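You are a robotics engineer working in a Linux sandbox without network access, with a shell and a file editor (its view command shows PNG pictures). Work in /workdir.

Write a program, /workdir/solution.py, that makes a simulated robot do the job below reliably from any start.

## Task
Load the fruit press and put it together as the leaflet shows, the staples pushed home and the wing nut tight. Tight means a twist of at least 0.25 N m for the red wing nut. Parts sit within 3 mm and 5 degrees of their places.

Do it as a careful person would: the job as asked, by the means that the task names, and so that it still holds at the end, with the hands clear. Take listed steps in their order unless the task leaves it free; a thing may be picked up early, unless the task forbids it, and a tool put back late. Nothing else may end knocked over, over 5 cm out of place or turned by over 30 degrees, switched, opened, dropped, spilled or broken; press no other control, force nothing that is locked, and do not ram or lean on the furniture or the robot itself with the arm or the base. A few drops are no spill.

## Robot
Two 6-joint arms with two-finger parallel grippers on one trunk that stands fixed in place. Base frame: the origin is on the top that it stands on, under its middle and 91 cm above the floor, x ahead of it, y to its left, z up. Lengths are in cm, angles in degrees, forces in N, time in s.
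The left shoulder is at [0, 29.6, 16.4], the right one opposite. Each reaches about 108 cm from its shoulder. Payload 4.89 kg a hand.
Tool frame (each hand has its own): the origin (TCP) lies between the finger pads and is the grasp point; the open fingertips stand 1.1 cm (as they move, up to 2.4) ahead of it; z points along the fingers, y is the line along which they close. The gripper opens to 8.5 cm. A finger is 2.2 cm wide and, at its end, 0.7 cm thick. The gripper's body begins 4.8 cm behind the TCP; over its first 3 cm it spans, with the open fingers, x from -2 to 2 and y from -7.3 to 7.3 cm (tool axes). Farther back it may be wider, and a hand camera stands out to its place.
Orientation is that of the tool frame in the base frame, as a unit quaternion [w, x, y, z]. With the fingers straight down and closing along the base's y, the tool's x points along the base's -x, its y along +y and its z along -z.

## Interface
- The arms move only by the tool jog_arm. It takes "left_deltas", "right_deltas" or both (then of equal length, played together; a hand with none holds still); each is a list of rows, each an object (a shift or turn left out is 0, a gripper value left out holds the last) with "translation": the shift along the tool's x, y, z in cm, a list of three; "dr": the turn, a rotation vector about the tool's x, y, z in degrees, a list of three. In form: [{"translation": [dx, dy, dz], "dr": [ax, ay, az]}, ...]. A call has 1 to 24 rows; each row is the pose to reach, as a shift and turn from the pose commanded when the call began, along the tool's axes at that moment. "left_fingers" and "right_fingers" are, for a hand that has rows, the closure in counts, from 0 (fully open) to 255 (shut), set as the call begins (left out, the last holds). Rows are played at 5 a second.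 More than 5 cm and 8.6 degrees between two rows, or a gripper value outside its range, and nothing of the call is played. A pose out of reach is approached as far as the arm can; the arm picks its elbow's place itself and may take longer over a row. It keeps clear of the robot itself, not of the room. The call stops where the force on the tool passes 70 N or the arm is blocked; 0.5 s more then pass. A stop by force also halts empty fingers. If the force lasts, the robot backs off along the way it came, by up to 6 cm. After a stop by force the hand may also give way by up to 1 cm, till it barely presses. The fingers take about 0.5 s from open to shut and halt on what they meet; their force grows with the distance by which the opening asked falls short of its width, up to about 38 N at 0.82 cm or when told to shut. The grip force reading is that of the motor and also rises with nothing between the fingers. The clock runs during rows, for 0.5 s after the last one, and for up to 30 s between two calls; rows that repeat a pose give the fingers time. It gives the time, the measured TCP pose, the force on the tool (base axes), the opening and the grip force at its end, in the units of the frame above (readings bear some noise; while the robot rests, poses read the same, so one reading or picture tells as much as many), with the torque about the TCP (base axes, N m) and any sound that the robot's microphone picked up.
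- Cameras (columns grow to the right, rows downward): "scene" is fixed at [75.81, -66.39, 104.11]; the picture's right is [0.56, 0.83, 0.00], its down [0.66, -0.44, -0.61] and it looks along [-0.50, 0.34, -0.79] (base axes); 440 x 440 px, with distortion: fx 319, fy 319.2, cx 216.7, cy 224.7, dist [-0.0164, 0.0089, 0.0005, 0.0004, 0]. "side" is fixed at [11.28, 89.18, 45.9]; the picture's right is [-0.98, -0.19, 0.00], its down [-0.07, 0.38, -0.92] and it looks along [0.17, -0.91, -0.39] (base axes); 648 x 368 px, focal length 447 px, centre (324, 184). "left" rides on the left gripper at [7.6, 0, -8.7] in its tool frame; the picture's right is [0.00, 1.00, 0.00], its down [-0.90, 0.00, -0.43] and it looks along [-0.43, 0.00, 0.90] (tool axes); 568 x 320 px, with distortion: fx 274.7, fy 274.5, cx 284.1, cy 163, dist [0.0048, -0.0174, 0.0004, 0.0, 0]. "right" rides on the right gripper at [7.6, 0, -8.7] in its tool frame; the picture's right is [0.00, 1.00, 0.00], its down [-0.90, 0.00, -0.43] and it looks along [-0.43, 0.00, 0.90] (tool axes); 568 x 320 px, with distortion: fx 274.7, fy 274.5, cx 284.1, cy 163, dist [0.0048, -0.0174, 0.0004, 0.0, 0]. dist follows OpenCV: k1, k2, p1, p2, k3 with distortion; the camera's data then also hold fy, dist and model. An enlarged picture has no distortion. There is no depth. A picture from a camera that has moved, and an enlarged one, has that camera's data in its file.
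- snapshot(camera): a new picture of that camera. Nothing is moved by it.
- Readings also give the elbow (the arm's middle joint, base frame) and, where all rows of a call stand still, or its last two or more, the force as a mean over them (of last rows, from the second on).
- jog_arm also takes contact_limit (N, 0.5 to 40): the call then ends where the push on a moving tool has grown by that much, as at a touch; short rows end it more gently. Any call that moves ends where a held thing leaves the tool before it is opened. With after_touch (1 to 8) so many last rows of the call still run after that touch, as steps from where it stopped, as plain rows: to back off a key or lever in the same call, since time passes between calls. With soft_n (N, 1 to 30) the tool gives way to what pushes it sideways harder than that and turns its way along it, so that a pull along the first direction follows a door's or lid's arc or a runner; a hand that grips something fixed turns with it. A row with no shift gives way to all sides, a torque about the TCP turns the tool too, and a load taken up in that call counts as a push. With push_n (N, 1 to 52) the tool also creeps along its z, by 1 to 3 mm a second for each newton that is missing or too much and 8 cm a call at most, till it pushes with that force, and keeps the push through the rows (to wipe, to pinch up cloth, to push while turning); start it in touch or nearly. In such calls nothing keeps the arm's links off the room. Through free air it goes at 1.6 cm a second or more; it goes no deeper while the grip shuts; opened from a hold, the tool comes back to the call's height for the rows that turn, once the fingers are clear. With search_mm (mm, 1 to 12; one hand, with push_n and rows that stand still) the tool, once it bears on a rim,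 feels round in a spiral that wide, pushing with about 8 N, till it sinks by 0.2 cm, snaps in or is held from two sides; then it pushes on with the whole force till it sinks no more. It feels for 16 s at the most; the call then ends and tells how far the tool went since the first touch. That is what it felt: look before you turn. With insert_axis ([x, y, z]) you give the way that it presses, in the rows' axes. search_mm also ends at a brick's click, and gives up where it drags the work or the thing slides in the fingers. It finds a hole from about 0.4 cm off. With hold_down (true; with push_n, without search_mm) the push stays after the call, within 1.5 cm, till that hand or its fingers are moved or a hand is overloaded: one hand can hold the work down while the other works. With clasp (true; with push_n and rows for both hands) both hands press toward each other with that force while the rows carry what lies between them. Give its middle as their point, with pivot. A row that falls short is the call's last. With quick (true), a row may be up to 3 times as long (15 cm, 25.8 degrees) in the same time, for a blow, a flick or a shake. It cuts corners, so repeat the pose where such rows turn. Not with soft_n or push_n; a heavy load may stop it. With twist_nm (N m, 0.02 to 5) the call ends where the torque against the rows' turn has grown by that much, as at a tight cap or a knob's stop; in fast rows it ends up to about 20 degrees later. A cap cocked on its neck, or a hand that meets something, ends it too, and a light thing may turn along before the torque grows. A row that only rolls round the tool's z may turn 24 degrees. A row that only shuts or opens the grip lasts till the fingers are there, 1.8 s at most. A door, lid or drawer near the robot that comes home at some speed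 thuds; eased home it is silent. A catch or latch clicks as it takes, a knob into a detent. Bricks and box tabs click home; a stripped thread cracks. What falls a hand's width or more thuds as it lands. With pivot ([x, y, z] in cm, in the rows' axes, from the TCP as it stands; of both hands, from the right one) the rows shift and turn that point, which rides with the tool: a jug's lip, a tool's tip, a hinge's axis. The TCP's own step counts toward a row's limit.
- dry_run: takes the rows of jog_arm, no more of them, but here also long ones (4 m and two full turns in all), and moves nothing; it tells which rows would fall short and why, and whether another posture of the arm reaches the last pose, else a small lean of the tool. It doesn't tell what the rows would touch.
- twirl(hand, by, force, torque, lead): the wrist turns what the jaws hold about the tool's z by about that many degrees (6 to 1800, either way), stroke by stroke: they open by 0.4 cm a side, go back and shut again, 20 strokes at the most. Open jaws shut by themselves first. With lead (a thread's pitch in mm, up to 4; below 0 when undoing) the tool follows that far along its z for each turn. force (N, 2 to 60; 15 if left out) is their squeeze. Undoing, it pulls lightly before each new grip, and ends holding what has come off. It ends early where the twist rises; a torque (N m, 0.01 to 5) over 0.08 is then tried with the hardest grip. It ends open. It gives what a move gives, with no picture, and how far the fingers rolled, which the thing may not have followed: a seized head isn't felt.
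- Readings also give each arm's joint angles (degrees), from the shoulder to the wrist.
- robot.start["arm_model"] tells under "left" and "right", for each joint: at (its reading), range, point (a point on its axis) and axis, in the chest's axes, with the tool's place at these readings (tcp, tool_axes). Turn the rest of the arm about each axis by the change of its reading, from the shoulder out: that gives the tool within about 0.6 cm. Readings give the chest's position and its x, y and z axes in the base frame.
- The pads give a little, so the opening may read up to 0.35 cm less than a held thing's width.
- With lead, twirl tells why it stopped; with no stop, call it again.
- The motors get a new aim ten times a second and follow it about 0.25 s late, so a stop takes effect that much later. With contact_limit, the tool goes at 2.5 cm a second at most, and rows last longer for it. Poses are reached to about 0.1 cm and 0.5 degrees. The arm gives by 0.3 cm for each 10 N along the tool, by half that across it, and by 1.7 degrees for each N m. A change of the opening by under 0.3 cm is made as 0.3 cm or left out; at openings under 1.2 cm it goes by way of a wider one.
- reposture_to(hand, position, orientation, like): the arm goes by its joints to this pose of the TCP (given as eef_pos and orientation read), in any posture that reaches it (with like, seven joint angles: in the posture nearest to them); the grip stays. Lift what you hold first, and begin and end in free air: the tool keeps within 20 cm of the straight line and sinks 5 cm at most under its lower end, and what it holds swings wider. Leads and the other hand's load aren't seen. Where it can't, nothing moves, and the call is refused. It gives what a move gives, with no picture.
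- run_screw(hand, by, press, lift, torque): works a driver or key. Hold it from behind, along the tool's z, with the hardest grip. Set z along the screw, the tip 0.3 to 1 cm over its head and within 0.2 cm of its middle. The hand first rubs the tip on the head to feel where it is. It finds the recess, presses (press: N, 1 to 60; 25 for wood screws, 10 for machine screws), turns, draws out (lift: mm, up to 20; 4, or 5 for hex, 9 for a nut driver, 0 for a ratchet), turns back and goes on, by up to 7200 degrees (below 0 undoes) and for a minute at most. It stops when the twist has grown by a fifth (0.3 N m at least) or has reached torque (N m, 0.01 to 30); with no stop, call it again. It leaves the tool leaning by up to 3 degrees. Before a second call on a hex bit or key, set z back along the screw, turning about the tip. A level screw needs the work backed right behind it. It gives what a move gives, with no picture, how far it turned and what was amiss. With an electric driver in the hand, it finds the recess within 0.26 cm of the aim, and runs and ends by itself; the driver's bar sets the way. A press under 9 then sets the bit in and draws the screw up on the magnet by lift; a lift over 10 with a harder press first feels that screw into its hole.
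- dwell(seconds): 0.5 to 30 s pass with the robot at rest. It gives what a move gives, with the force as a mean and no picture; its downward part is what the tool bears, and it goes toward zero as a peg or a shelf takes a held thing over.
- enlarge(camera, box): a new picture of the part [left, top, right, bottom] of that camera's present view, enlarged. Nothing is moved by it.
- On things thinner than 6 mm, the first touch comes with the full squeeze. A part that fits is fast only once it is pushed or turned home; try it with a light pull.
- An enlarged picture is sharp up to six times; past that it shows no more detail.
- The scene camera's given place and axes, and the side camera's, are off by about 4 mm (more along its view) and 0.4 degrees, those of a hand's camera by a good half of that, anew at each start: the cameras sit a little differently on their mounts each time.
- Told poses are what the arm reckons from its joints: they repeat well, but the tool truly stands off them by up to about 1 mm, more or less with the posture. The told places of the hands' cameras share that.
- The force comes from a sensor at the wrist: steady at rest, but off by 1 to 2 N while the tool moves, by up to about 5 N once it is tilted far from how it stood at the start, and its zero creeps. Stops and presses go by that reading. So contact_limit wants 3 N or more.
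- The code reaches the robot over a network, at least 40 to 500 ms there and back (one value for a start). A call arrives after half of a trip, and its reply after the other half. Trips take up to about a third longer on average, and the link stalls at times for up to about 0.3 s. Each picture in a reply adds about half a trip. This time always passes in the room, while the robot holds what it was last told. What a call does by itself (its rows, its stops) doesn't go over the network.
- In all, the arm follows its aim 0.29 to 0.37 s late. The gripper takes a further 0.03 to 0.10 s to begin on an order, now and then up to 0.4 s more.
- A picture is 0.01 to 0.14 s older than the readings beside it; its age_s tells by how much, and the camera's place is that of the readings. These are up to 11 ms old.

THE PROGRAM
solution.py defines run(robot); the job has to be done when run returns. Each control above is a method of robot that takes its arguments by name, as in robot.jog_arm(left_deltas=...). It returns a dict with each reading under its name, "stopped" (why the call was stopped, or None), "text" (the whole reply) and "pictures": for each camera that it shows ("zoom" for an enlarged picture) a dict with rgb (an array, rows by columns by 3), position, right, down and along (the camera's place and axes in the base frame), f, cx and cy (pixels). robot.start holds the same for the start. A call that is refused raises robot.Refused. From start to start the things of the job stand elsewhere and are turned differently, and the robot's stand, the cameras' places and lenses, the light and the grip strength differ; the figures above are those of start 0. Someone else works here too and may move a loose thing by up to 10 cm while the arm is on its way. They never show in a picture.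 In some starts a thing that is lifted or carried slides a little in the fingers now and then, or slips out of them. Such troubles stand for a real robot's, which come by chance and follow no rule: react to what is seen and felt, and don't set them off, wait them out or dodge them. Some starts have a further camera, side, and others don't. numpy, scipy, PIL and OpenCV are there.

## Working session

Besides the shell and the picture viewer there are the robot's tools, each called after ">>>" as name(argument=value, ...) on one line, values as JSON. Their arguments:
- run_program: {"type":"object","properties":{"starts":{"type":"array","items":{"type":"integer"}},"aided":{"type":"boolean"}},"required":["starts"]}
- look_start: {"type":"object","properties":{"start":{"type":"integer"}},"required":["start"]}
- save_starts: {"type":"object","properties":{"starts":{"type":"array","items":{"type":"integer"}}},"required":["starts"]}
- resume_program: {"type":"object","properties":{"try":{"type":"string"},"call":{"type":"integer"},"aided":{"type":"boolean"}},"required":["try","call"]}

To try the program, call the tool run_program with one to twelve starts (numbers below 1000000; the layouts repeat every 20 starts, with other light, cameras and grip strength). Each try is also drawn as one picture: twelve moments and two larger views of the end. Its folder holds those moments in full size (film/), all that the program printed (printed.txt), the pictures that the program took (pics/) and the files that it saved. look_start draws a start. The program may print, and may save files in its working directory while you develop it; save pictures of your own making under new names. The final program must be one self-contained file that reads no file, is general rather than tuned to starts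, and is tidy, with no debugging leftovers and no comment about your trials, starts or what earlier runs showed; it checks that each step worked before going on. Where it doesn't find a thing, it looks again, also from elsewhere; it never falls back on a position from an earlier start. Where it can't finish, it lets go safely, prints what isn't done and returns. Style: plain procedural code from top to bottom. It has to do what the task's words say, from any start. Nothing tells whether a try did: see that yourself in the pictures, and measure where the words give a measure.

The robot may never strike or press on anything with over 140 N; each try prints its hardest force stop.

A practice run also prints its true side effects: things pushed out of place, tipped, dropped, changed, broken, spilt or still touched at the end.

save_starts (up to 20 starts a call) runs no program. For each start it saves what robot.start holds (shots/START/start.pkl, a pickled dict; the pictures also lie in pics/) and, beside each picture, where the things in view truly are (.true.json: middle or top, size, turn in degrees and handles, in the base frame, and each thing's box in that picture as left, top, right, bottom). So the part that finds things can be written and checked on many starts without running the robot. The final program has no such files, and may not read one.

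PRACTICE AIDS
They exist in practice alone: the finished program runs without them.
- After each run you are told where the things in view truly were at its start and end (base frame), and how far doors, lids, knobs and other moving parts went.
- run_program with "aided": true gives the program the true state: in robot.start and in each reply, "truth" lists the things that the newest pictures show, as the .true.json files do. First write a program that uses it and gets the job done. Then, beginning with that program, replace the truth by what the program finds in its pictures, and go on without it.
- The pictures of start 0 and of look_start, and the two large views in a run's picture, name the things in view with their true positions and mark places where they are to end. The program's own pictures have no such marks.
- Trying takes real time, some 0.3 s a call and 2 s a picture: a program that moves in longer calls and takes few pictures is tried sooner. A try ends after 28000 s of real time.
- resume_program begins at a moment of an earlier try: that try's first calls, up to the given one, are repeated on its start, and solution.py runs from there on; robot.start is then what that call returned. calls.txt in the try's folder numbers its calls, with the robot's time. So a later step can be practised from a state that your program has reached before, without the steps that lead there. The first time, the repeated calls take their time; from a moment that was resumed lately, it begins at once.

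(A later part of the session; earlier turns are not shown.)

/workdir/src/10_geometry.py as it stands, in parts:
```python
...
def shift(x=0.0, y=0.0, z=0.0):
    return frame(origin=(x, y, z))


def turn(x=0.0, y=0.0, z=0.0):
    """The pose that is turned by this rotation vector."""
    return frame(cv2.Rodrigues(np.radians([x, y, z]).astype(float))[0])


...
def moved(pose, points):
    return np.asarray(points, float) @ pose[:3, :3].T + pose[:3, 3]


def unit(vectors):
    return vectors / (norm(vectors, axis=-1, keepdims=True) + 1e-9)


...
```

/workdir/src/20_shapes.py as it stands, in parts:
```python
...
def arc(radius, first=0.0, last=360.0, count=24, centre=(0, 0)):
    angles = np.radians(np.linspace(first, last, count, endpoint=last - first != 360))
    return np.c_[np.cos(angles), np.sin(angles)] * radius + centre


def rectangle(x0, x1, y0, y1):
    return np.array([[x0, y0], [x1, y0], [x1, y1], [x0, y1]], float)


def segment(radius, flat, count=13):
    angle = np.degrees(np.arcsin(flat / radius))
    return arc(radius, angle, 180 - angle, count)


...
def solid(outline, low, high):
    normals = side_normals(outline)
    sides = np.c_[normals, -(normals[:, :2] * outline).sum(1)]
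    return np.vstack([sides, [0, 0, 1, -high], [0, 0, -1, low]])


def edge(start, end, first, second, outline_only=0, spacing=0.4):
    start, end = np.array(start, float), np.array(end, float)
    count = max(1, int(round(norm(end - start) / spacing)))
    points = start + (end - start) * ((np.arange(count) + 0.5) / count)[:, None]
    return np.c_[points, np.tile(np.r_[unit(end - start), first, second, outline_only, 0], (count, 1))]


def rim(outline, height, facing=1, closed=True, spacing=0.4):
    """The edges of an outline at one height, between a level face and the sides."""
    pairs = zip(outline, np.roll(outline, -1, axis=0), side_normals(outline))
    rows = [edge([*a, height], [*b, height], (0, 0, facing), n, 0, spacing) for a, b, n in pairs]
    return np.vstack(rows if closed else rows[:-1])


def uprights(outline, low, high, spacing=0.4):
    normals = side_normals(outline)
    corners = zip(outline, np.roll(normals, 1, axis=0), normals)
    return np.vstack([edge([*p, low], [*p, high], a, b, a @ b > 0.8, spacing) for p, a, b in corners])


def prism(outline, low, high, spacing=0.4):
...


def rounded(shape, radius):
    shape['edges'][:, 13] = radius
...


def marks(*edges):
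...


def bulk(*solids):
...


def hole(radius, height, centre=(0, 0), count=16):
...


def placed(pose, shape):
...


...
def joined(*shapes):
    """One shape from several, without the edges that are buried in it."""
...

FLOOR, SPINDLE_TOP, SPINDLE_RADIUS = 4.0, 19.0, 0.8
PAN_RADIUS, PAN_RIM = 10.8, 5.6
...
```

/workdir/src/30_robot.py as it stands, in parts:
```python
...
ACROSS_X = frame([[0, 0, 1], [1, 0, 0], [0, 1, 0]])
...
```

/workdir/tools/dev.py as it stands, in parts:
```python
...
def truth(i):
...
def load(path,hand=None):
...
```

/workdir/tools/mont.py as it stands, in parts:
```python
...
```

View /workdir/v/a.png

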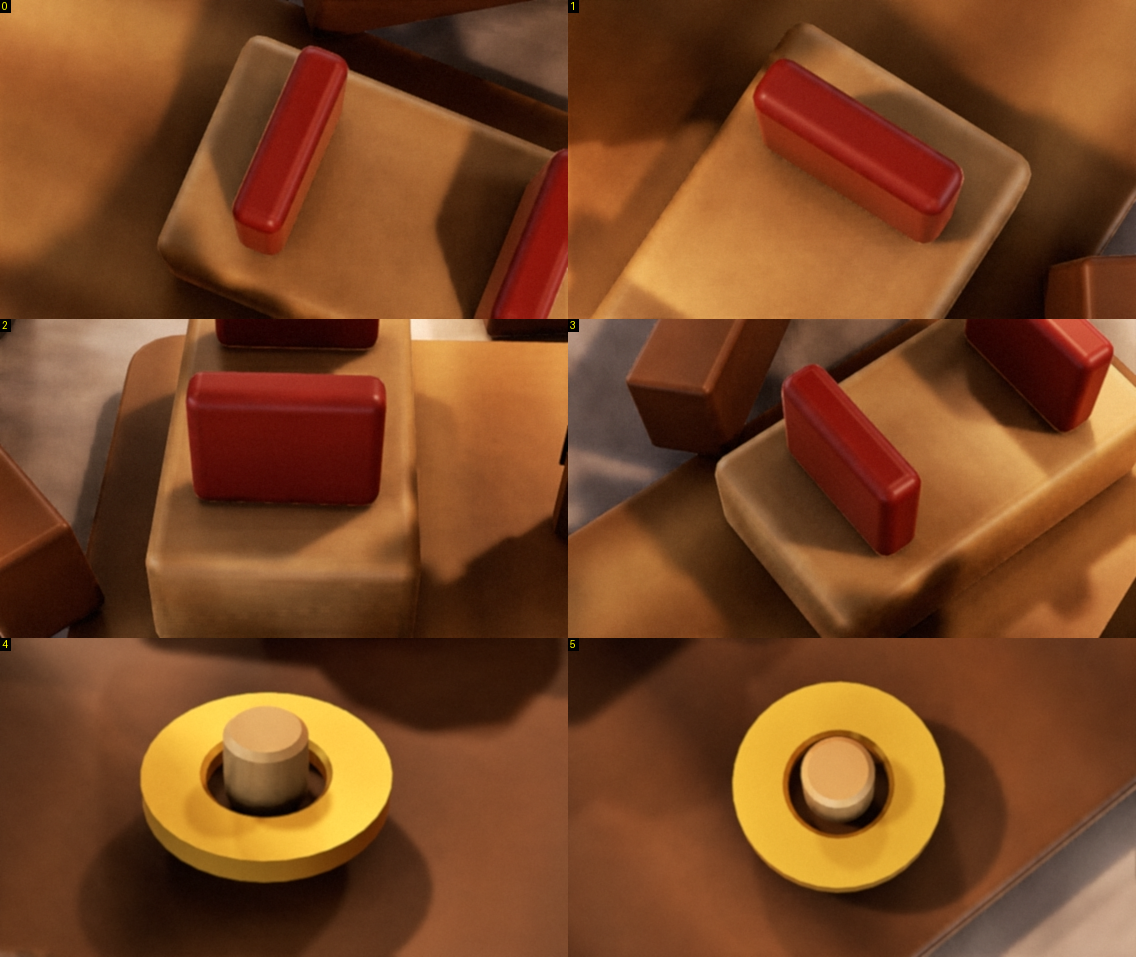

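```bash
cd /workdir && python3 - <<'E'
s=open('src/20_shapes.py').read()
i=s.index("FLOOR, SPINDLE_TOP")
s=s[:i]+'''def slab(length, width, corner):
    """The outline of a rectangle with round corners."""
    x, y = length / 2 - corner, width / 2 - corner
    return np.vstack([arc(corner, 90 * i, 90 * i + 90, 3, centre) for i, centre in enumerate([(x, y), (-x, y), (-x, -y), (x, -y)])])


FLOOR, SPINDLE_TOP, SPINDLE_RADIUS = 4.0, 19.0, 0.8
PAN_RADIUS, PAN_RIM = 10.83, 5.52
WALL_INNER, WALL_OUTER, WALL_TOP = 6.23, 6.91, 8.5
LUG_X, LUG_Y, LUG_TOP = 8.2, 1.1, 7.47
PIN_LENGTH = 2.2
BOARD_TOP = 1.2


def pan_shape():
    outer, inner = arc(PAN_RADIUS + 0.02, count=48), arc(PAN_RADIUS - 0.5, count=48)
    ring = [hole(radius, FLOOR + 0.38, count=48) for radius in (7.21, 7.65)]
    wall = [solid(np.vstack([arc(PAN_RADIUS, a, a + 22.5, 2), arc(PAN_RADIUS - 0.4, a, a + 22.5, 2)[::-1]]), FLOOR, PAN_RIM)
            for a in np.arange(0, 360, 22.5)]
    tabs = [marks(rim(rectangle(a, b, -0.13, 0.13), FLOOR + 0.4, spacing=0.15)) for a, b in ((6.0, 7.2), (-7.2, -6.0))]
    spout = [edge((x, -11.2, 3.6), (x, -12.8, 3.6), (0, 0, 1), (0, 0, 1), 0, 0.2) for x in (-0.55, 0.55)]
    spindle = arc(SPINDLE_RADIUS + 0.015, count=16)
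    return joined(bulk(solid(arc(PAN_RADIUS, count=16), 0, FLOOR), *wall, solid(rectangle(-0.6, 0.6, -13.3, -10), 1.5, 3.6)),
                  marks(rim(outer, PAN_RIM, spacing=0.7), rim(inner, PAN_RIM, spacing=0.7), *spout), *ring, *tabs,
                  bulk(solid(spindle, FLOOR, SPINDLE_TOP - 0.15)), marks(uprights(spindle, FLOOR + 0.5, SPINDLE_TOP - 0.3, 0.5)),
                  hole(0.63, SPINDLE_TOP))


def half_shape():
    inner, outer, hoop = segment(WALL_INNER + 0.02, 0.35, 17), segment(WALL_OUTER + 0.02, 0.37, 17), segment(7.08, 0.4, 17)
    wall = np.vstack([outer, inner[::-1]])
    staves = [solid(np.array([hoop[i], hoop[i + 2], inner[i + 2], inner[i]]), 0, WALL_TOP) for i in range(0, 16, 2)]
    hoops = np.vstack([rim(hoop, height, closed=False, spacing=0.6) for height in (1.48, 3.05, 6.0, 7.55)])
    hoops[:, 6:9] = hoops[:, 9:12]
    gaps = []
    for i in range(2, 16, 2):
        inward = np.r_[-unit(inner[i]), 0]
        gaps += [edge([*inner[i], WALL_TOP], [*outer[i], WALL_TOP], (0, 0, 1), (0, 0, 1), 0, 0.3),
                 edge([*inner[i], 0.3], [*inner[i], WALL_TOP - 0.3], inward, inward, 0, 1.0)]
    lugs = []
    for x in (-LUG_X, LUG_X):
        lugs += [prism(arc(0.75, count=16, centre=(x, LUG_Y)), 5.93, LUG_TOP), hole(0.35, LUG_TOP, (x, LUG_Y), 10)]
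    return joined(bulk(*staves), marks(rim(wall, WALL_TOP), rim(wall, 0, -1), uprights(wall, 0, WALL_TOP), hoops, *gaps), *lugs)


def leaflet_shape():
    profile = np.array([[-9.65, 0], [9.65, 0], [9.65, 26.5]])
    return joined(placed(ACROSS_X, prism(profile, -21, 21, 1.0)))


SHAPES = {
    'pan': pan_shape(),
    'bag': joined(prism(segment(5.75, 1.03), 0, 5.13)),
    'half': half_shape(),
    'staple': joined(rounded(prism(rectangle(-0.5, 0.5, -1.8, 1.8), PIN_LENGTH, 4.8, 0.2), 0.28),
                     *[prism(arc(0.3, count=12, centre=(0, y)), 0, PIN_LENGTH, 0.25) for y in (-LUG_Y, LUG_Y)]),
    'moon': joined(prism(segment(6.02, 0.91), 0, 1.17), rounded(prism(rectangle(-4.02, 4.02, 2.5, 3.84), 1.17, 2.77), 0.1)),
    'block': joined(rounded(prism(rectangle(-1.1, 1.1, -4.3, 4.3), 0, 2.4), 0.14)),
    'plate': joined(prism(arc(4.34, count=32), 0, 0.8), prism(arc(1.73), 0.8, 2.38), hole(0.87, 2.38)),
    'washer': joined(prism(arc(1.83), 0, 0.39), hole(0.89, 0.39)),
    'nut': joined(prism(arc(1.83, count=8), 0, 2.98), hole(0.83, 2.98, count=12),
                  *[rounded(prism(rectangle(x, x + 3.3, -0.7, 0.7), 1.2, 2.98), 0.4) for x in (1.5, -4.8)]),
    'board': joined(prism(slab(27, 29, 1.3), 0, BOARD_TOP, 0.8)),
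    'holder': joined(rounded(prism(rectangle(-4.5, 4.5, -2.4, 2.4), 0, 2.6), 0.2)),
    'leaflet': leaflet_shape(),
}
'''
open('src/20_shapes.py','w').write(s)
E
grep -h -A12 '"beech press board"\|"dark press board"' shots/*/pics/*.true.json | head -30; cat > /tmp/a.py <<'E'
exec(open('/workdir/tools/dev.py').read())
for i in range(20):
    B={}
    for f in glob.glob(f'/workdir/shots/{i}/pics/*.true.json'):
        for t in json.load(open(f))['things']:
            if 'board' in t['name'] and 'press' in t['name']: B[t['name'][:4]]=t
    T=truth(i)
    w=[t for t in T if t['kind']=='washer'][0]
    if 'dark' in B and i<8:
        b=B['dark']; P=shift(*b['centre'])@turn(z=b['yaw']); n=[t for t in T if t['kind']=='nut'][0]
        print(i,b['size'],moved(inv(P),w['centre']),moved(inv(P),n['centre']))
    if 'beec' in B:
        b=B['beec']; P=shift(*b['centre'])@turn(z=b['yaw'])
        print(i,'beech',b['size'],[moved(inv(P),t['centre']) for t in T if t['kind'] in('staple','half')])
    l=[t for t in T if t['kind']=='leaflet'][0]
    if i<6: print('   leaf',l['centre'],l['size'],l['yaw'])
E
python3 /tmp/a.py
```

```text
{"time_s": 0.0, "things": [{"name": "fruit press pan", "centre": [37.7, 0.3, 9.5], "size": [21.6, 24.1, 19.0], "yaw": -89.0, "tilt": 0, "foot_top_z": [0.0, 19.0], "box": [58, -6, 259, 61]}, {"name": "press basket half", "centre": [51.5, 34.4, 5.1], "size": [17.8, 6.8, 8.5], "yaw": -123.0, "tilt": 16, "foot_top_z": [-1.1, 11.4], "box": [427, 2, 567, 128]}, {"name": "basket staple", "centre": [25.4, 34.9, 4.0], "size": [1.0, 3.6, 4.8], "yaw": -92.0, "tilt": 0, "foot_top_z": [1.6, 6.4]}, {"name": "apple pulp bag", "centre": [15.7, -8.5, 2.6], "size": [11.2, 4.7, 5.2], "yaw": 50.0, "tilt": 0, "foot_top_z": [0.0, 5.2]}, {"name": "half moon board", "centre": [42.8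, -19.6, 2.6], "size": [11.9, 5.1, 2.8], "yaw": -154.0, "tilt": 0, "foot_top_z": [1.2, 4.0], "box": [-9, -3, 52, 39]}, {"name": "pressing block", "centre": [46.9, 18.7, 2.4], "size": [2.2, 8.6, 2.4], "yaw": -10.0, "tilt": 0, "foot_top_z": [1.2, 3.6], "box": [297, 11, 378, 48]}, {"name": "press basket half", "centre": [34.4, 30.1, 5.5], "size": [17.8, 6.8, 8.5], "yaw": -92.0, "tilt": 0, "foot_top_z": [1.2, 9.7]}, {"name": "basket staple", "centre": [25.6, 39.9, 4.0], "size": [1.0, 3.6, 4.8], "yaw": -92.0, "tilt": 0, "foot_top_z": [1.6, 6.4]}, {"name": "apple pulp bag", "centre": [38.9, -49.9, 2.6], "size": [11.2, 4.7, 5.2], "yaw": 179.0, "tilt": 0, "foot_top_z": [0.0, 5.2]}, {"name": "half moon board", "centre": [14.3, -25.0, 1.4], "size": [11.9, 5.1, 2.8], "yaw": -87.0, "tilt": 0, "foot_top_z": [0.0, 2.8]}, {"name": "pressing block", "centre": [22.9, 19.4, 2.4], "size": [2.2, 8.6, 2.4], "yaw": 34.0, "tilt": 0, "foot_top_z": [1.2, 3.6]}, {"name": "pressure plate", "centre": [21.8, -41.3, 2.4], "size": [8.6, 8.2, 2.4], "yaw": 179.0, "tilt": 0, "foot_top_z": [1.2, 3.6]}, {"name": "brass thrust washer", "centre": [33.0, -41.9, 2.2], "size": [3.6, 3.6, 0.4], "yaw": -92.0, "tilt": 0, "foot_top_z": [2.0, 2.4]}, {"name": "red wing nut", "centre": [33.3, -35.1, 2.7], "size": [9.6, 3.6, 3.0], "yaw": -2.0, "tilt": 0, "foot_top_z": [1.2, 4.2]}, {"name": "fruit press leaflet", "centre": [62.7, -0.1, 13.3], "size": [42.0, 19.3, 26.5], "yaw": -93.0, "tilt": 0, "foot_top_z": [0.0, 26.5], "box": [-11, 74, 388, 332]}, {"name": "dark press board", "centre": [34.9, -31.5, 1.6], "size": [27.0, 29.0, 3.2], "yaw": -92.0, "tilt": 0, "foot_top_z": [0.0, 3.2], "box": [-10, 21, 34, 59]}]}
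--
{"time_s": 0.0, "things": [{"name": "fruit press pan", "centre": [37.7, 0.3, 9.5], "size": [21.6, 24.1, 19.0], "yaw": -89.0, "tilt": 0, "foot_top_z": [0.0, 19.0]}, {"name": "press basket half", "centre": [51.5, 34.4, 5.1], "size": [17.8, 6.8, 8.5], "yaw": -123.0, "tilt": 16, "foot_top_z": [-1.1, 11.4]}, {"name": "basket staple", "centre": [25.4, 34.9, 4.0], "size": [1.0, 3.6, 4.8], "yaw": -92.0, "tilt": 0, "foot_top_z": [1.6, 6.4]}, {"name": "apple pulp bag", "centre": [15.7, -8.5, 2.6], "size": [11.2, 4.7, 5.2], "yaw": 50.0, "tilt": 0, "foot_top_z": [0.0, 5.2]}, {"name": "half moon board", "centre": [42.8, -19.6, 2.6], "size": [11.9, 5.1, 2.8], "yaw": -154.0, "tilt": 0, "foot_top_z": [1.2, 4.0]}, {"name": "pressing block", "centre": [46.9, 18.7, 2.4], "size": [2.2, 8.6, 2.4], "yaw": -10.0, "tilt": 0, "foot_top_z": [1.2, 3.6]}, {"name": "press basket half", "centre": [34.4, 30.1, 5.5], "size": [17.8, 6.8, 8.5], "yaw": -92.0, "tilt": 0, "foot_top_z": [1.2, 9.7]}, {"name": "basket staple", "centre": [25.6, 39.9, 4.0], "size": [1.0, 3.6, 4.8], "yaw": -92.0, "tilt": 0, "foot_top_z": [1.6, 6.4]}, {"name": "apple pulp bag", "centre": [38.9, -49.9, 2.6], "size": [11.2, 4.7, 5.2], "yaw": 179.0, "tilt": 0, "foot_top_z": [0.0, 5.2]}, {"name": "half moon board", "centre": [14.3, -25.0, 1.4], "size": [11.9, 5.1, 2.8], "yaw": -87.0, "tilt": 0, "foot_top_z": [0.0, 2.8]}, {"name": "pressing block", "centre": [22.9, 19.4, 2.4], "size": [2.2, 8.6, 2.4], "yaw": 34.0, "tilt": 0, "foot_top_z": [1.2, 3.6]}, {"name": "pressure plate", "centre": [21.8, -41.3, 2.4], "size": [8.6, 8.2, 2.4], "yaw": 179.0, "tilt": 0, "foot_top_z": [1.2, 3.6]}, {"name": "brass thrust washer", "centre": [33.0, -41.9, 2.2], "size": [3.6, 3.6, 0.4], "yaw": -92.0, "tilt": 0, "foot_top_z": [2.0, 2.4]}, {"name": "red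 wing nut", "centre": [33.3, -35.1, 2.7], "size": [9.6, 3.6, 3.0], "yaw": -2.0, "tilt": 0, "foot_top_z": [1.2, 4.2]}, {"name": "fruit press leaflet", "centre": [62.7, -0.1, 13.3], "size": [42.0, 19.3, 26.5], "yaw": -93.0, "tilt": 0, "foot_top_z": [0.0, 26.5], "box": [414, 34, 579, 257]}, {"name": "dark press board", "centre": [34.9, -31.5, 1.6], "size": [27.0, 29.0, 3.2], "yaw": -92.0, "tilt": 0, "foot_top_z": [0.0, 3.2], "box": [247, -6, 486, 14]}]}
--
{"time_s": 0.0, "things": [{"name": "fruit press pan", "centre": [37.7, 0.3, 9.5], "size": [21.6, 24.1, 19.0], "yaw": -89.0, "tilt": 0, "foot_top_z": [0.0, 19.0], "box": [196, 230, 265, 295]}, {"name": "press basket half", "centre": [51.5, 34.4, 5.1], "size": [17.8, 6.8, 8.5], "yaw": -123.0, "tilt": 16, "foot_top_z": [-1.1, 11.4], "box": [324, 285, 385, 336]}, {"name": "basket staple", "centre": [25.4, 34.9, 4.0], "size": [1.0, 3.6, 4.8], "yaw": -92.0, "tilt": 0, "foot_top_z": [1.6, 6.4], "box": [339, 239, 344, 252]}, {"name": "apple pulp bag", "centre": [15.7, -8.5, 2.6], "size": [11.2, 4.7, 5.2], "yaw": 50.0, "tilt": 0, "foot_top_z": [0.0, 5.2], "box": [204, 199, 227, 226]}, {"name": "half moon board", "centre": [42.8, -19.6, 2.6], "size": [11.9, 5.1, 2.8], "yaw": -154.0, "tilt": 0, "foot_top_z": [1.2, 4.0], "box": [159, 250, 178, 281]}, {"name": "pressing block", "centre": [46.9, 18.7, 2.4], "size": [2.2, 8.6, 2.4], "yaw": -10.0, "tilt": 0, "foot_top_z": [1.2, 3.6], "box": [272, 289, 302, 308]}, {"name": "press basket half", "centre": [34.4, 30.1, 5.5], "size": [17.8, 6.8, 8.5], "yaw": -92.0, "tilt": 0, "foot_top_z": [1.2, 9.7], "box": [303, 247, 360, 281]}, {"name": "basket staple", "centre": [25.6, 39.9, 4.0], "size": [1.0, 3.6, 4.8], "yaw": -92.0, "tilt": 0, "foot_top_z": [1.6, 6.4], "box": [355, 241, 360, 254]}, {"name":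 "apple pulp bag", "centre": [38.9, -49.9, 2.6], "size": [11.2, 4.7, 5.2], "yaw": 179.0, "tilt": 0, "foot_top_z": [0.0, 5.2], "box": [75, 225, 101, 258]}, {"name": "half moon board", "centre": [14.3, -25.0, 1.4], "size": [11.9, 5.1, 2.8], "yaw": -87.0, "tilt": 0, "foot_top_z": [0.0, 2.8], "box": [163, 199, 193, 212]}, {"name": "pressing block", "centre": [22.9, 19.4, 2.4], "size": [2.2, 8.6, 2.4], "yaw": 34.0, "tilt": 0, "foot_top_z": [1.2, 3.6]}, {"name": "pressure plate", "centre": [21.8, -41.3, 2.4], "size": [8.6, 8.2, 2.4], "yaw": 179.0, "tilt": 0, "foot_top_z": [1.2, 3.6], "box": [117, 203, 140, 221]}, {"name": "brass thrust washer", "centre": [33.0, -41.9, 2.2], "size": [3.6, 3.6, 0.4], "yaw": -92.0, "tilt": 0, "foot_top_z": [2.0, 2.4], "box": [109, 228, 120, 237]}, {"name": "red wing nut", "centre": [33.3, -35.1, 2.7], "size": [9.6, 3.6, 3.0], "yaw": -2.0, "tilt": 0, "foot_top_z": [1.2, 4.2], "box": [125, 222, 139, 245]}, {"name": "fruit press leaflet", "centre": [62.7, -0.1, 13.3], "size": [42.0, 19.3, 26.5], "yaw": -93.0, "tilt": 0, "foot_top_z": [0.0, 26.5], "box": [112, 290, 311, 399]}, {"name": "dark press board", "centre": [34.9, -31.5, 1.6], "size": [27.0, 29.0, 3.2], "yaw": -92.0, "tilt": 0, "foot_top_z": [0.0, 3.2], "box": [86, 211, 190, 287]}]}
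--
{"time_s": 0.0, "things": [{"name": "fruit press pan", "centre": [37.7, 0.3, 9.5], "size": [21.6, 24.1, 19.0], "yaw": -89.0, "tilt": 0, "foot_top_z": [0.0, 19.0], "box": [243, 177, 322, 254]}, {"name": "press basket half", "centre": [51.5, 34.4, 5.1], "size": [17.8, 6.8, 8.5], "yaw": -123.0, "tilt": 16, "foot_top_z": [-1.1, 11.4], "box": [122, 237, 182, 278]}, {"name": "basket staple", "centre": [25.4, 34.9, 4.0], "size": [1.0, 3.6, 4.8], "yaw": -92.0, "tilt": 0, "foot_top_z": [1.6, 6.4]}, {"name": "apple pulp bag", "centre": [15.7, -8.5, 2.6], "size": [11.2, 4.7, 5.2], "yaw": 50.0, "tilt": 0, "foot_top_z": [0.0, 5.2], "box": [341, 247, 383, 269]}, {"name": "half moon board", "centre": [42.8, -19.6, 2.6], "size": [11.9, 5.1, 2.8], "yaw": -154.0, "tilt": 0, "foot_top_z": [1.2, 4.0], "box": [307, 158, 344, 182]}, {"name": "pressing block", "centre": [46.9, 18.7, 2.4], "size": [2.2, 8.6, 2.4], "yaw": -10.0, "tilt": 0, "foot_top_z": [1.2, 3.6], "box": [197, 224, 230, 247]}, {"name": "press basket half", "centre": [34.4, 30.1, 5.5], "size": [17.8, 6.8, 8.5], "yaw": -92.0, "tilt": 0, "foot_top_z": [1.2, 9.7], "box": [170, 277, 235, 327]}, {"name": "basket staple", "centre": [25.6, 39.9, 4.0], "size": [1.0, 3.6, 4.8], "yaw": -92.0, "tilt": 0, "foot_top_z": [1.6, 6.4]}, {"name": "apple pulp bag", "centre": [38.9, -49.9, 2.6], "size": [11.2, 4.7, 5.2], "yaw": 179.0, "tilt": 0, "foot_top_z": [0.0, 5.2], "box": [392, 105, 423, 139]}, {"name": "half moon board", "centre": [14.3, -25.0, 1.4], "size": [11.9, 5.1, 2.8], "yaw": -87.0, "tilt": 0, "foot_top_z": [0.0, 2.8], "box": [396, 215, 420, 247]}, {"name": "pressing block", "centre": [22.9, 19.4, 2.4], "size": [2.2, 8.6, 2.4], "yaw": 34.0, "tilt": 0, "foot_top_z": [1.2, 3.6], "box": [255, 288, 273, 319]}, {"name": "pressure plate",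 "centre": [21.8, -41.3, 2.4], "size": [8.6, 8.2, 2.4], "yaw": 179.0, "tilt": 0, "foot_top_z": [1.2, 3.6], "box": [415, 161, 444, 188]}, {"name": "brass thrust washer", "centre": [33.0, -41.9, 2.2], "size": [3.6, 3.6, 0.4], "yaw": -92.0, "tilt": 0, "foot_top_z": [2.0, 2.4], "box": [399, 141, 411, 152]}, {"name": "red wing nut", "centre": [33.3, -35.1, 2.7], "size": [9.6, 3.6, 3.0], "yaw": -2.0, "tilt": 0, "foot_top_z": [1.2, 4.2], "box": [377, 144, 401, 170]}, {"name": "fruit press leaflet", "centre": [62.7, -0.1, 13.3], "size": [42.0, 19.3, 26.5], "yaw": -93.0, "tilt": 0, "foot_top_z": [0.0, 26.5], "box": [161, 59, 312, 224]}, {"name": "dark press board", "centre": [34.9, -31.5, 1.6], "size": [27.0, 29.0, 3.2], "yaw": -92.0, "tilt": 0, "foot_top_z": [0.0, 3.2], "box": [313, 111, 433, 225]}]}
--
{"time_s": 0.0, "things": [{"name": "fruit press pan", "centre": [32.5, -1.7, 9.5], "size": [21.6, 24.1, 19.0], "yaw": -92.0, "tilt": 0, "foot_top_z": [0.0, 19.0], "box": [170, -6, 385, 79]}, {"name": "press basket half", "centre": [43.7, 33.5, 5.5], "size": [17.8, 6.8, 8.5], "yaw": -81.0, "tilt": 0, "foot_top_z": [1.2, 9.7], "box": [511, 48, 580, 106]}, {"name": "basket staple", "centre": [23.6, 34.7, 4.0], "size": [1.0, 3.6, 4.8], "yaw": -81.0, "tilt": 0, "foot_top_z": [1.6, 6.4]}, {"name": "apple pulp bag", "centre": [44.7, -20.6, 3.8], "size": [11.2, 4.7, 5.2], "yaw": -77.0, "tilt": 0, "foot_top_z": [1.2, 6.4], "box": [47, 45, 162, 105]}, {"name": "half moon board", "centre": [33.3, -22.9, 2.6], "size": [11.9, 5.1, 2.8], "yaw": -50.0, "tilt": 0, "foot_top_z": [1.2, 4.0], "box": [44, -5, 91, 2]}, {"name": "pressing block", "centre": [32.5, 48.4, 1.1], "size": [2.2, 8.6, 2.4], "yaw": 18.0, "tilt": 90, "foot_top_z": [0.0, 2.2]}, {"name": "press basket half", "centre": [33.3, 31.8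, 5.5], "size": [17.8, 6.8, 8.5], "yaw": -81.0, "tilt": 0, "foot_top_z": [1.2, 9.7], "box": [546, -2, 575, 5]}, {"name": "basket staple", "centre": [22.7, 39.6, 4.0], "size": [1.0, 3.6, 4.8], "yaw": -81.0, "tilt": 0, "foot_top_z": [1.6, 6.4]}, {"name": "apple pulp bag", "centre": [16.2, -20.7, 2.6], "size": [11.2, 4.7, 5.2], "yaw": -153.0, "tilt": 0, "foot_top_z": [0.0, 5.2]}, {"name": "half moon board", "centre": [23.1, -41.1, 2.6], "size": [11.9, 5.1, 2.8], "yaw": -114.0, "tilt": 0, "foot_top_z": [1.2, 4.0]}, {"name": "pressing block", "centre": [41.9, 20.1, 2.4], "size": [2.2, 8.6, 2.4], "yaw": 89.0, "tilt": 0, "foot_top_z": [1.2, 3.6], "box": [443, 9, 494, 91]}, {"name": "pressure plate", "centre": [42.7, -47.7, 1.9], "size": [8.6, 8.2, 2.4], "yaw": -175.0, "tilt": 10, "foot_top_z": [-0.1, 3.9]}, {"name": "brass thrust washer", "centre": [34.4, -41.8, 2.2], "size": [3.6, 3.6, 0.4], "yaw": -91.0, "tilt": 0, "foot_top_z": [2.0, 2.4]}, {"name": "red wing nut", "centre": [34.5, -35.0, 2.7], "size": [9.6, 3.6, 3.0], "yaw": -1.0, "tilt": 0, "foot_top_z": [1.2, 4.2]}, {"name": "fruit press leaflet", "centre": [63.0, -1.5, 13.3], "size": [42.0, 19.3, 26.5], "yaw": -90.0, "tilt": 0, "foot_top_z": [0.0, 26.5], "box": [66, 139, 489, 331]}, {"name": "dark press board", "centre": [36.0, -31.4, 1.6], "size": [27.0, 29.0, 3.2], "yaw": -91.0, "tilt": 0, "foot_top_z": [0.0, 3.2], "box": [-12, -6, 158, 122]}]}
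--
{"time_s": 0.0, "things": [{"name": "fruit press pan", "centre": [32.5, -1.7, 9.5], "size": [21.6, 24.1, 19.0], "yaw": -92.0, "tilt": 0, "foot_top_z": [0.0, 19.0], "box": [572, 21, 577, 40]}, {"name": "press basket half", "centre": [43.7, 33.5, 5.5], "size": [17.8, 6.8, 8.5], "yaw": -81.0, "tilt": 0, "foot_top_z": [1.2, 9.7]}, {"name": "basket staple", "centre": [23.6, 34.7, 4.0], "size": [1.0, 3.6, 4.8], "yaw": -81.0, "tilt": 0, "foot_top_z": [1.6, 6.4]}, {"name": "apple pulp bag", "centre": [44.7, -20.6, 3.8], "size": [11.2, 4.7, 5.2], "yaw": -77.0, "tilt": 0, "foot_top_z": [1.2, 6.4], "box": [444, 36, 571, 95]}, {"name": "half moon board", "centre": [33.3, -22.9, 2.6], "size": [11.9, 5.1, 2.8], "yaw": -50.0, "tilt": 0, "foot_top_z": [1.2, 4.0]}, {"name": "pressing block", "centre": [32.5, 48.4, 1.1], "size": [2.2, 8.6, 2.4], "yaw": 18.0, "tilt": 90, "foot_top_z": [0.0, 2.2]}, {"name": "press basket half", "centre": [33.3, 31.8, 5.5], "size": [17.8, 6.8, 8.5], "yaw": -81.0, "tilt": 0, "foot_top_z": [1.2, 9.7]}, {"name": "basket staple", "centre": [22.7, 39.6, 4.0], "size": [1.0, 3.6, 4.8], "yaw": -81.0, "tilt": 0, "foot_top_z": [1.6, 6.4]}, {"name": "apple pulp bag", "centre": [16.2, -20.7, 2.6], "size": [11.2, 4.7, 5.2], "yaw": -153.0, "tilt": 0, "foot_top_z": [0.0, 5.2]}, {"name": "half moon board", "centre": [23.1, -41.1, 2.6], "size": [11.9, 5.1, 2.8], "yaw": -114.0, "tilt": 0, "foot_top_z": [1.2, 4.0]}, {"name": "pressing block", "centre": [41.9, 20.1, 2.4], "size": [2.2, 8.6, 2.4], "yaw": 89.0, "tilt": 0, "foot_top_z": [1.2, 3.6]}, {"name": "pressure plate", "centre": [42.7, -47.7, 1.9], "size": [8.6, 8.2, 2.4], "yaw": -175.0, "tilt": 10, "foot_top_z": [-0.1, 3.9], "box": [243, 10, 312, 85]}, {"name": "brass thrust washer", "centre": [34.4, -41.8, 2.2], "size":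 [3.6, 3.6, 0.4], "yaw": -91.0, "tilt": 0, "foot_top_z": [2.0, 2.4]}, {"name": "red wing nut", "centre": [34.5, -35.0, 2.7], "size": [9.6, 3.6, 3.0], "yaw": -1.0, "tilt": 0, "foot_top_z": [1.2, 4.2], "box": [380, -6, 399, 18]}, {"name": "fruit press leaflet", "centre": [63.0, -1.5, 13.3], "size": [42.0, 19.3, 26.5], "yaw": -90.0, "tilt": 0, "foot_top_z": [0.0, 26.5], "box": [423, 129, 580, 332]}, {"name": "dark press board", "centre": [36.0, -31.4, 1.6], "size": [27.0, 29.0, 3.2], "yaw": -91.0, "tilt": 0, "foot_top_z": [0.0, 3.2], "box": [295, -6, 530, 113]}]}
--
{"time_s": 0.0, "things": [{"name": "fruit press pan", "centre": [32.5, -1.7, 9.5], "size": [21.6, 24.1, 19.0], "yaw": -92.0, "tilt": 0, "foot_top_z": [0.0, 19.0], "box": [192, 230, 257, 288]}, {"name": "press basket half", "centre": [43.7, 33.5, 5.5], "size": [17.8, 6.8, 8.5], "yaw": -81.0, "tilt": 0, "foot_top_z": [1.2, 9.7], "box": [302, 287, 365, 323]}, {"name": "basket staple", "centre": [23.6, 34.7, 4.0], "size": [1.0, 3.6, 4.8], "yaw": -81.0, "tilt": 0, "foot_top_z": [1.6, 6.4], "box": [335, 249, 342, 261]}, {"name": "apple pulp bag", "centre": [44.7, -20.6, 3.8], "size": [11.2, 4.7, 5.2], "yaw": -77.0, "tilt": 0, "foot_top_z": [1.2, 6.4], "box": [142, 262, 178, 282]}, {"name": "half moon board", "centre": [33.3, -22.9, 2.6], "size": [11.9, 5.1, 2.8], "yaw": -50.0, "tilt": 0, "foot_top_z": [1.2, 4.0], "box": [148, 235, 180, 254]}, {"name": "pressing block", "centre": [32.5, 48.4, 1.1], "size": [2.2, 8.6, 2.4], "yaw": 18.0, "tilt": 90, "foot_top_z": [0.0, 2.2], "box": [368, 280, 388, 307]}, {"name": "press basket half", "centre": [33.3, 31.8, 5.5], "size": [17.8, 6.8, 8.5], "yaw": -81.0, "tilt": 0, "foot_top_z": [1.2, 9.7], "box": [300, 258, 359, 292]}, {"name": "basket staple", "centre": [22.7, 39.6, 4.0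], "size": [1.0, 3.6, 4.8], "yaw": -81.0, "tilt": 0, "foot_top_z": [1.6, 6.4], "box": [350, 249, 356, 262]}, {"name": "apple pulp bag", "centre": [16.2, -20.7, 2.6], "size": [11.2, 4.7, 5.2], "yaw": -153.0, "tilt": 0, "foot_top_z": [0.0, 5.2], "box": [181, 197, 196, 226]}, {"name": "half moon board", "centre": [23.1, -41.1, 2.6], "size": [11.9, 5.1, 2.8], "yaw": -114.0, "tilt": 0, "foot_top_z": [1.2, 4.0], "box": [121, 205, 146, 224]}, {"name": "pressing block", "centre": [41.9, 20.1, 2.4], "size": [2.2, 8.6, 2.4], "yaw": 89.0, "tilt": 0, "foot_top_z": [1.2, 3.6], "box": [280, 282, 292, 311]}, {"name": "pressure plate", "centre": [42.7, -47.7, 1.9], "size": [8.6, 8.2, 2.4], "yaw": -175.0, "tilt": 10, "foot_top_z": [-0.1, 3.9], "box": [77, 244, 102, 265]}, {"name": "brass thrust washer", "centre": [34.4, -41.8, 2.2], "size": [3.6, 3.6, 0.4], "yaw": -91.0, "tilt": 0, "foot_top_z": [2.0, 2.4], "box": [110, 234, 120, 242]}, {"name": "red wing nut", "centre": [34.5, -35.0, 2.7], "size": [9.6, 3.6, 3.0], "yaw": -1.0, "tilt": 0, "foot_top_z": [1.2, 4.2], "box": [124, 229, 139, 252]}, {"name": "fruit press leaflet", "centre": [63.0, -1.5, 13.3], "size": [42.0, 19.3, 26.5], "yaw": -90.0, "tilt": 0, "foot_top_z": [0.0, 26.5], "box": [100, 299, 287, 403]}, {"name": "dark press board", "centre": [36.0, -31.4, 1.6], "size": [27.0, 29.0, 3.2], "yaw": -91.0, "tilt": 0, "foot_top_z": [0.0, 3.2], "box": [86, 216, 188, 295]}]}
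< truncated lines 14-21 >
...tilt": 0, "foot_top_z": [1.6, 6.4], "box": [259, 345, 282, 360]}, {"name": "apple pulp bag", "centre": [44.7, -33.4, 3.8], "size": [11.2, 4.7, 5.2], "yaw": -83.0, "tilt": 0, "foot_top_z": [1.2, 6.4], "box": [147, 114, 168, 153]}, {"name": "half moon board", "centre": [24.4, -22.2, 2.6], "size": [11.9, 5.1, 2.8], "yaw": 66.0, "tilt": 0, "foot_top_z": [1.2, 4.0], "box": [218, 147, 246, 176]}, {"name": "pressing block", "centre": [22.4, 31.1, 2.4], "size": [2.2, 8.6, 2.4], "yaw": -81.0, "tilt": 0, "foot_top_z": [1.2, 3.6], "box": [246, 331, 297, 356]}, {"name": "press basket half", "centre": [32.9, 31.2, 5.5], "size": [17.8, 6.8, 8.5], "yaw": -83.0, "tilt": 0, "foot_top_z": [1.2, 9.7], "box": [191, 283, 242, 383]}, {"name": "basket staple", "centre": [22.6, 39.4, 4.0], "size": [1.0, 3.6, 4.8], "yaw": -83.0, "tilt": 0, "foot_top_z": [1.6, 6.4], "box": [267, 371, 290, 387]}, {"name": "apple pulp bag", "centre": [39.9, -18.6, 3.8], "size": [11.2, 4.7, 5.2], "yaw": 160.0, "tilt": 0, "foot_top_z": [1.2, 6.4], "box": [148, 153, 193, 184]}, {"name": "half moon board", "centre": [15.2, -30.3, 1.4], "size": [11.9, 5.1, 2.8], "yaw": 92.0, "tilt": 0, "foot_top_z": [0.0, 2.8], "box": [255, 132, 277, 162]}, {"name": "pressing block", "centre": [16.1, -1.8, 1.2], "size": [2.2, 8.6, 2.4], "yaw": 172.0, "tilt": 0, "foot_top_z": [0.0, 2.4], "box": [274, 202, 285, 235]}, {"name": "pressure plate", "centre": [55.1, -29.2, 1.2], "size": [8.6, 8.2, 2.4], "yaw": -166.0, "tilt": 0, "foot_top_z": [0.0, 2.4], "box": [101, 144, 134, 166]}, {"name": "brass thrust washer", "centre": [33.5, -41.9, 2.2], "size": [3.6, 3.6, 0.4], "yaw": -90.0, "tilt": 0, "foot_top_z": [2.0, 2.4], "box": [191, 116, 204, 124]}, {"name": "red wing nut", "centre": [33.5, -35.1, 2.7], "size": [9.6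, 3.6, 3.0], "yaw": 0.0, "tilt": 0, "foot_top_z": [1.2, 4.2], "box": [181, 124, 216, 141]}, {"name": "fruit press leaflet", "centre": [62.7, -0.1, 13.3], "size": [42.0, 19.3, 26.5], "yaw": -88.0, "tilt": 0, "foot_top_z": [0.0, 26.5], "box": [-9, 81, 119, 318]}, {"name": "dark press board", "centre": [35.0, -31.5, 1.6], "size": [27.0, 29.0, 3.2], "yaw": -90.0, "tilt": 0, "foot_top_z": [0.0, 3.2], "box": [136, 116, 252, 182]}]}
--
{"time_s": 0.0, "things": [{"name": "fruit press pan", "centre": [32.9, 0.7, 9.5], "size": [21.6, 24.1, 19.0], "yaw": -94.0, "tilt": 0, "foot_top_z": [0.0, 19.0], "box": [242, 130, 305, 200]}, {"name": "press basket half", "centre": [50.9, 34.4, 5.1], "size": [17.8, 6.8, 8.5], "yaw": 26.0, "tilt": 7, "foot_top_z": [-0.2, 10.4], "box": [154, 103, 193, 148]}, {"name": "basket staple", "centre": [23.3, 34.4, 4.0], "size": [1.0, 3.6, 4.8], "yaw": -83.0, "tilt": 0, "foot_top_z": [1.6, 6.4], "box": [174, 203, 182, 214]}, {"name": "apple pulp bag", "centre": [44.7, -33.4, 3.8], "size": [11.2, 4.7, 5.2], "yaw": -83.0, "tilt": 0, "foot_top_z": [1.2, 6.4], "box": [351, 109, 383, 130]}, {"name": "half moon board", "centre": [24.4, -22.2, 2.6], "size": [11.9, 5.1, 2.8], "yaw": 66.0, "tilt": 0, "foot_top_z": [1.2, 4.0], "box": [329, 169, 361, 187]}, {"name": "pressing block", "centre": [22.4, 31.1, 2.4], "size": [2.2, 8.6, 2.4], "yaw": -81.0, "tilt": 0, "foot_top_z": [1.2, 3.6], "box": [184, 197, 199, 223]}, {"name": "press basket half", "centre": [32.9, 31.2, 5.5], "size": [17.8, 6.8, 8.5], "yaw": -83.0, "tilt": 0, "foot_top_z": [1.2, 9.7], "box": [156, 166, 211, 195]}, {"name": "basket staple", "centre": [22.6, 39.4, 4.0], "size": [1.0, 3.6, 4.8], "yaw": -83.0, "tilt": 0, "foot_top_z": [1.6, 6.4], "box": [160, 207, 167, 216]}, {"name": "apple pulp bag", "centre":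 [39.9, -18.6, 3.8], "size": [11.2, 4.7, 5.2], "yaw": 160.0, "tilt": 0, "foot_top_z": [1.2, 6.4], "box": [316, 119, 333, 153]}, {"name": "half moon board", "centre": [15.2, -30.3, 1.4], "size": [11.9, 5.1, 2.8], "yaw": 92.0, "tilt": 0, "foot_top_z": [0.0, 2.8]}, {"name": "pressing block", "centre": [16.1, -1.8, 1.2], "size": [2.2, 8.6, 2.4], "yaw": 172.0, "tilt": 0, "foot_top_z": [0.0, 2.4], "box": [277, 209, 302, 216]}, {"name": "pressure plate", "centre": [55.1, -29.2, 1.2], "size": [8.6, 8.2, 2.4], "yaw": -166.0, "tilt": 0, "foot_top_z": [0.0, 2.4], "box": [336, 85, 359, 108]}, {"name": "brass thrust washer", "centre": [33.5, -41.9, 2.2], "size": [3.6, 3.6, 0.4], "yaw": -90.0, "tilt": 0, "foot_top_z": [2.0, 2.4], "box": [388, 141, 399, 151]}, {"name": "red wing nut", "centre": [33.5, -35.1, 2.7], "size": [9.6, 3.6, 3.0], "yaw": 0.0, "tilt": 0, "foot_top_z": [1.2, 4.2], "box": [370, 134, 381, 161]}, {"name": "fruit press leaflet", "centre": [62.7, -0.1, 13.3], "size": [42.0, 19.3, 26.5], "yaw": -88.0, "tilt": 0, "foot_top_z": [0.0, 26.5], "box": [191, 21, 327, 125]}, {"name": "dark press board", "centre": [35.0, -31.5, 1.6], "size": [27.0, 29.0, 3.2], "yaw": -90.0, "tilt": 0, "foot_top_z": [0.0, 3.2], "box": [321, 104, 404, 192]}]}
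--
{"time_s": 0.0, "things": [{"name": "fruit press pan", "centre": [35.0, -1.5, 9.5], "size": [21.6, 24.1, 19.0], "yaw": -90.0, "tilt": 0, "foot_top_z": [0.0, 19.0], "box": [161, -6, 289, 20]}, {"name": "press basket half", "centre": [56.4, 40.3, 3.3], "size": [17.8, 6.8, 8.5], "yaw": -67.0, "tilt": 90, "foot_top_z": [-1.7, 8.4], "box": [484, 52, 580, 152]}, {"name": "basket staple", "centre": [25.4, 34.9, 4.0], "size": [1.0, 3.6, 4.8], "yaw": -87.0, "tilt": 0, "foot_top_z": [1.6, 6.4]}, {"name": "apple pulp bag", "centre": [48.3, -27.3, 3.8], "size": [11.2, 4.7, 5.2], "yaw": 12.0, "tilt": 0, "foot_top_z": [1.2, 6.4], "box": [-11, -4, 57, 89]}, {"name": "half moon board", "centre": [29.0, -20.6, 2.6], "size": [11.9, 5.1, 2.8], "yaw": -92.0, "tilt": 0, "foot_top_z": [1.2, 4.0]}, {"name": "pressing block", "centre": [24.9, 16.3, 2.3], "size": [2.2, 8.6, 2.4], "yaw": -44.0, "tilt": 18, "foot_top_z": [0.0, 4.5]}, {"name": "press basket half", "centre": [34.8, 31.0, 5.5], "size": [17.8, 6.8, 8.5], "yaw": -87.0, "tilt": 0, "foot_top_z": [1.2, 9.7]}, {"name": "basket staple", "centre": [25.2, 39.9, 4.0], "size": [1.0, 3.6, 4.8], "yaw": -87.0, "tilt": 0, "foot_top_z": [1.6, 6.4]}, {"name": "apple pulp bag", "centre": [33.0, -50.2, 2.6], "size": [11.2, 4.7, 5.2], "yaw": 0.0, "tilt": 0, "foot_top_z": [0.0, 5.2]}, {"name": "half moon board", "centre": [22.3, -41.9, 2.6], "size": [11.9, 5.1, 2.8], "yaw": -81.0, "tilt": 0, "foot_top_z": [1.2, 4.0]}, {"name": "pressing block", "centre": [17.4, 1.6, 1.2], "size": [2.2, 8.6, 2.4], "yaw": -163.0, "tilt": 0, "foot_top_z": [0.0, 2.4]}, {"name": "pressure plate", "centre": [47.3, -43.1, 2.4], "size": [8.6, 8.2, 2.4], "yaw": 103.0, "tilt": 0, "foot_top_z": [1.2, 3.6]}, {"name": "brass thrust washer", "centre": [33.5, -41.9, 2.2], "size": [3.6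, 3.6, 0.4], "yaw": -90.0, "tilt": 0, "foot_top_z": [2.0, 2.4]}, {"name": "red wing nut", "centre": [33.5, -35.1, 2.7], "size": [9.6, 3.6, 3.0], "yaw": 0.0, "tilt": 0, "foot_top_z": [1.2, 4.2]}, {"name": "fruit press leaflet", "centre": [63.1, 0.7, 13.3], "size": [42.0, 19.3, 26.5], "yaw": -89.0, "tilt": 0, "foot_top_z": [0.0, 26.5], "box": [-10, 71, 492, 328]}, {"name": "dark press board", "centre": [35.0, -31.5, 1.6], "size": [27.0, 29.0, 3.2], "yaw": -90.0, "tilt": 0, "foot_top_z": [0.0, 3.2], "box": [18, -5, 110, 45]}]}
--
{"time_s": 0.0, "things": [{"name": "fruit press pan", "centre": [35.0, -1.5, 9.5], "size": [21.6, 24.1, 19.0], "yaw": -90.0, "tilt": 0, "foot_top_z": [0.0, 19.0], "box": [566, -1, 575, 8]}, {"name": "press basket half", "centre": [56.4, 40.3, 3.3], "size": [17.8, 6.8, 8.5], "yaw": -67.0, "tilt": 90, "foot_top_z": [-1.7, 8.4]}, {"name": "basket staple", "centre": [25.4, 34.9, 4.0], "size": [1.0, 3.6, 4.8], "yaw": -87.0, "tilt": 0, "foot_top_z": [1.6, 6.4]}, {"name": "apple pulp bag", "centre": [48.3, -27.3, 3.8], "size": [11.2, 4.7, 5.2], "yaw": 12.0, "tilt": 0, "foot_top_z": [1.2, 6.4], "box": [421, -6, 478, 84]}, {"name": "half moon board", "centre": [29.0, -20.6, 2.6], "size": [11.9, 5.1, 2.8], "yaw": -92.0, "tilt": 0, "foot_top_z": [1.2, 4.0]}, {"name": "pressing block", "centre": [24.9, 16.3, 2.3], "size": [2.2, 8.6, 2.4], "yaw": -44.0, "tilt": 18, "foot_top_z": [0.0, 4.5]}, {"name": "press basket half", "centre": [34.8, 31.0, 5.5], "size": [17.8, 6.8, 8.5], "yaw": -87.0, "tilt": 0, "foot_top_z": [1.2, 9.7]}, {"name": "basket staple", "centre": [25.2, 39.9, 4.0], "size": [1.0, 3.6, 4.8], "yaw": -87.0, "tilt": 0, "foot_top_z": [1.6, 6.4]}, {"name": "apple pulp bag", "centre": [33.0, -50.2, 2.6], "size": [11.2, 4.7, 5.2], "yaw": 0.0, "tilt": 0,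 "foot_top_z": [0.0, 5.2]}, {"name": "half moon board", "centre": [22.3, -41.9, 2.6], "size": [11.9, 5.1, 2.8], "yaw": -81.0, "tilt": 0, "foot_top_z": [1.2, 4.0]}, {"name": "pressing block", "centre": [17.4, 1.6, 1.2], "size": [2.2, 8.6, 2.4], "yaw": -163.0, "tilt": 0, "foot_top_z": [0.0, 2.4]}, {"name": "pressure plate", "centre": [47.3, -43.1, 2.4], "size": [8.6, 8.2, 2.4], "yaw": 103.0, "tilt": 0, "foot_top_z": [1.2, 3.6], "box": [297, -6, 360, 60]}, {"name": "brass thrust washer", "centre": [33.5, -41.9, 2.2], "size": [3.6, 3.6, 0.4], "yaw": -90.0, "tilt": 0, "foot_top_z": [2.0, 2.4]}, {"name": "red wing nut", "centre": [33.5, -35.1, 2.7], "size": [9.6, 3.6, 3.0], "yaw": 0.0, "tilt": 0, "foot_top_z": [1.2, 4.2]}, {"name": "fruit press leaflet", "centre": [63.1, 0.7, 13.3], "size": [42.0, 19.3, 26.5], "yaw": -89.0, "tilt": 0, "foot_top_z": [0.0, 26.5], "box": [441, 73, 579, 262]}, {"name": "dark press board", "centre": [35.0, -31.5, 1.6], "size": [27.0, 29.0, 3.2], "yaw": -90.0, "tilt": 0, "foot_top_z": [0.0, 3.2], "box": [315, -6, 513, 46]}]}
--
{"time_s": 0.0, "things": [{"name": "fruit press pan", "centre": [35.0, -1.5, 9.5], "size": [21.6, 24.1, 19.0], "yaw": -90.0, "tilt": 0, "foot_top_z": [0.0, 19.0], "box": [194, 225, 257, 282]}, {"name": "press basket half", "centre": [56.4, 40.3, 3.3], "size": [17.8, 6.8, 8.5], "yaw": -67.0, "tilt": 90, "foot_top_z": [-1.7, 8.4], "box": [333, 279, 389, 323]}, {"name": "basket staple", "centre": [25.4, 34.9, 4.0], "size": [1.0, 3.6, 4.8], "yaw": -87.0, "tilt": 0, "foot_top_z": [1.6, 6.4], "box": [321, 220, 327, 231]}, {"name": "apple pulp bag", "centre": [48.3, -27.3, 3.8], "size": [11.2, 4.7, 5.2], "yaw": 12.0, "tilt": 0, "foot_top_z": [1.2, 6.4], "box": [139, 270, 158, 306]}, {"name": "half moon board", "centre": [29.0, -20.6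, 2.6], "size": [11.9, 5.1, 2.8], "yaw": -92.0, "tilt": 0, "foot_top_z": [1.2, 4.0], "box": [157, 236, 189, 249]}, {"name": "pressing block", "centre": [24.9, 16.3, 2.3], "size": [2.2, 8.6, 2.4], "yaw": -44.0, "tilt": 18, "foot_top_z": [0.0, 4.5], "box": [273, 227, 280, 234]}, {"name": "press basket half", "centre": [34.8, 31.0, 5.5], "size": [17.8, 6.8, 8.5], "yaw": -87.0, "tilt": 0, "foot_top_z": [1.2, 9.7], "box": [292, 230, 343, 260]}, {"name": "basket staple", "centre": [25.2, 39.9, 4.0], "size": [1.0, 3.6, 4.8], "yaw": -87.0, "tilt": 0, "foot_top_z": [1.6, 6.4], "box": [334, 218, 340, 230]}, {"name": "apple pulp bag", "centre": [33.0, -50.2, 2.6], "size": [11.2, 4.7, 5.2], "yaw": 0.0, "tilt": 0, "foot_top_z": [0.0, 5.2], "box": [77, 236, 97, 270]}, {"name": "half moon board", "centre": [22.3, -41.9, 2.6], "size": [11.9, 5.1, 2.8], "yaw": -81.0, "tilt": 0, "foot_top_z": [1.2, 4.0], "box": [99, 221, 131, 236]}, {"name": "pressing block", "centre": [17.4, 1.6, 1.2], "size": [2.2, 8.6, 2.4], "yaw": -163.0, "tilt": 0, "foot_top_z": [0.0, 2.4], "box": [220, 211, 243, 224]}, {"name": "pressure plate", "centre": [47.3, -43.1, 2.4], "size": [8.6, 8.2, 2.4], "yaw": 103.0, "tilt": 0, "foot_top_z": [1.2, 3.6], "box": [90, 277, 117, 301]}, {"name": "brass thrust washer", "centre": [33.5, -41.9, 2.2], "size": [3.6, 3.6, 0.4], "yaw": -90.0, "tilt": 0, "foot_top_z": [2.0, 2.4], "box": [107, 249, 116, 258]}, {"name": "red wing nut", "centre": [33.5, -35.1, 2.7], "size": [9.6, 3.6, 3.0], "yaw": 0.0, "tilt": 0, "foot_top_z": [1.2, 4.2], "box": [125, 240, 136, 264]}, {"name": "fruit press leaflet", "centre": [63.1, 0.7, 13.3], "size": [42.0, 19.3, 26.5], "yaw": -89.0, "tilt": 0, "foot_top_z": [0.0, 26.5], "box": [160, 300, 322, 364]}, {"name": "dark press board", "centre": [35.0, -31.5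, 1.6], "size": [27.0, 29.0, 3.2], "yaw": -90.0, "tilt": 0, "foot_top_z": [0.0, 3.2], "box": [100, 226, 180, 296]}]}
--Traceback (most recent call last):
  File "/tmp/a.py", line 1, in <module>
    exec(open('/workdir/tools/dev.py').read())
    ~~~~^^^^^^^^^^^^^^^^^^^^^^^^^^^^^^^^^^^^^^
  File "<string>", line 5, in <module>
  File "/workdir/src/20_shapes.py", line 163, in <module>
    'leaflet': leaflet_shape(),
               ~~~~~~~~~~~~~^^
  File "/workdir/src/20_shapes.py", line 146, in leaflet_shape
    return joined(placed(ACROSS_X, prism(profile, -21, 21, 1.0)))
                         ^^^^^^^^
NameError: name 'ACROSS_X' is not defined
```

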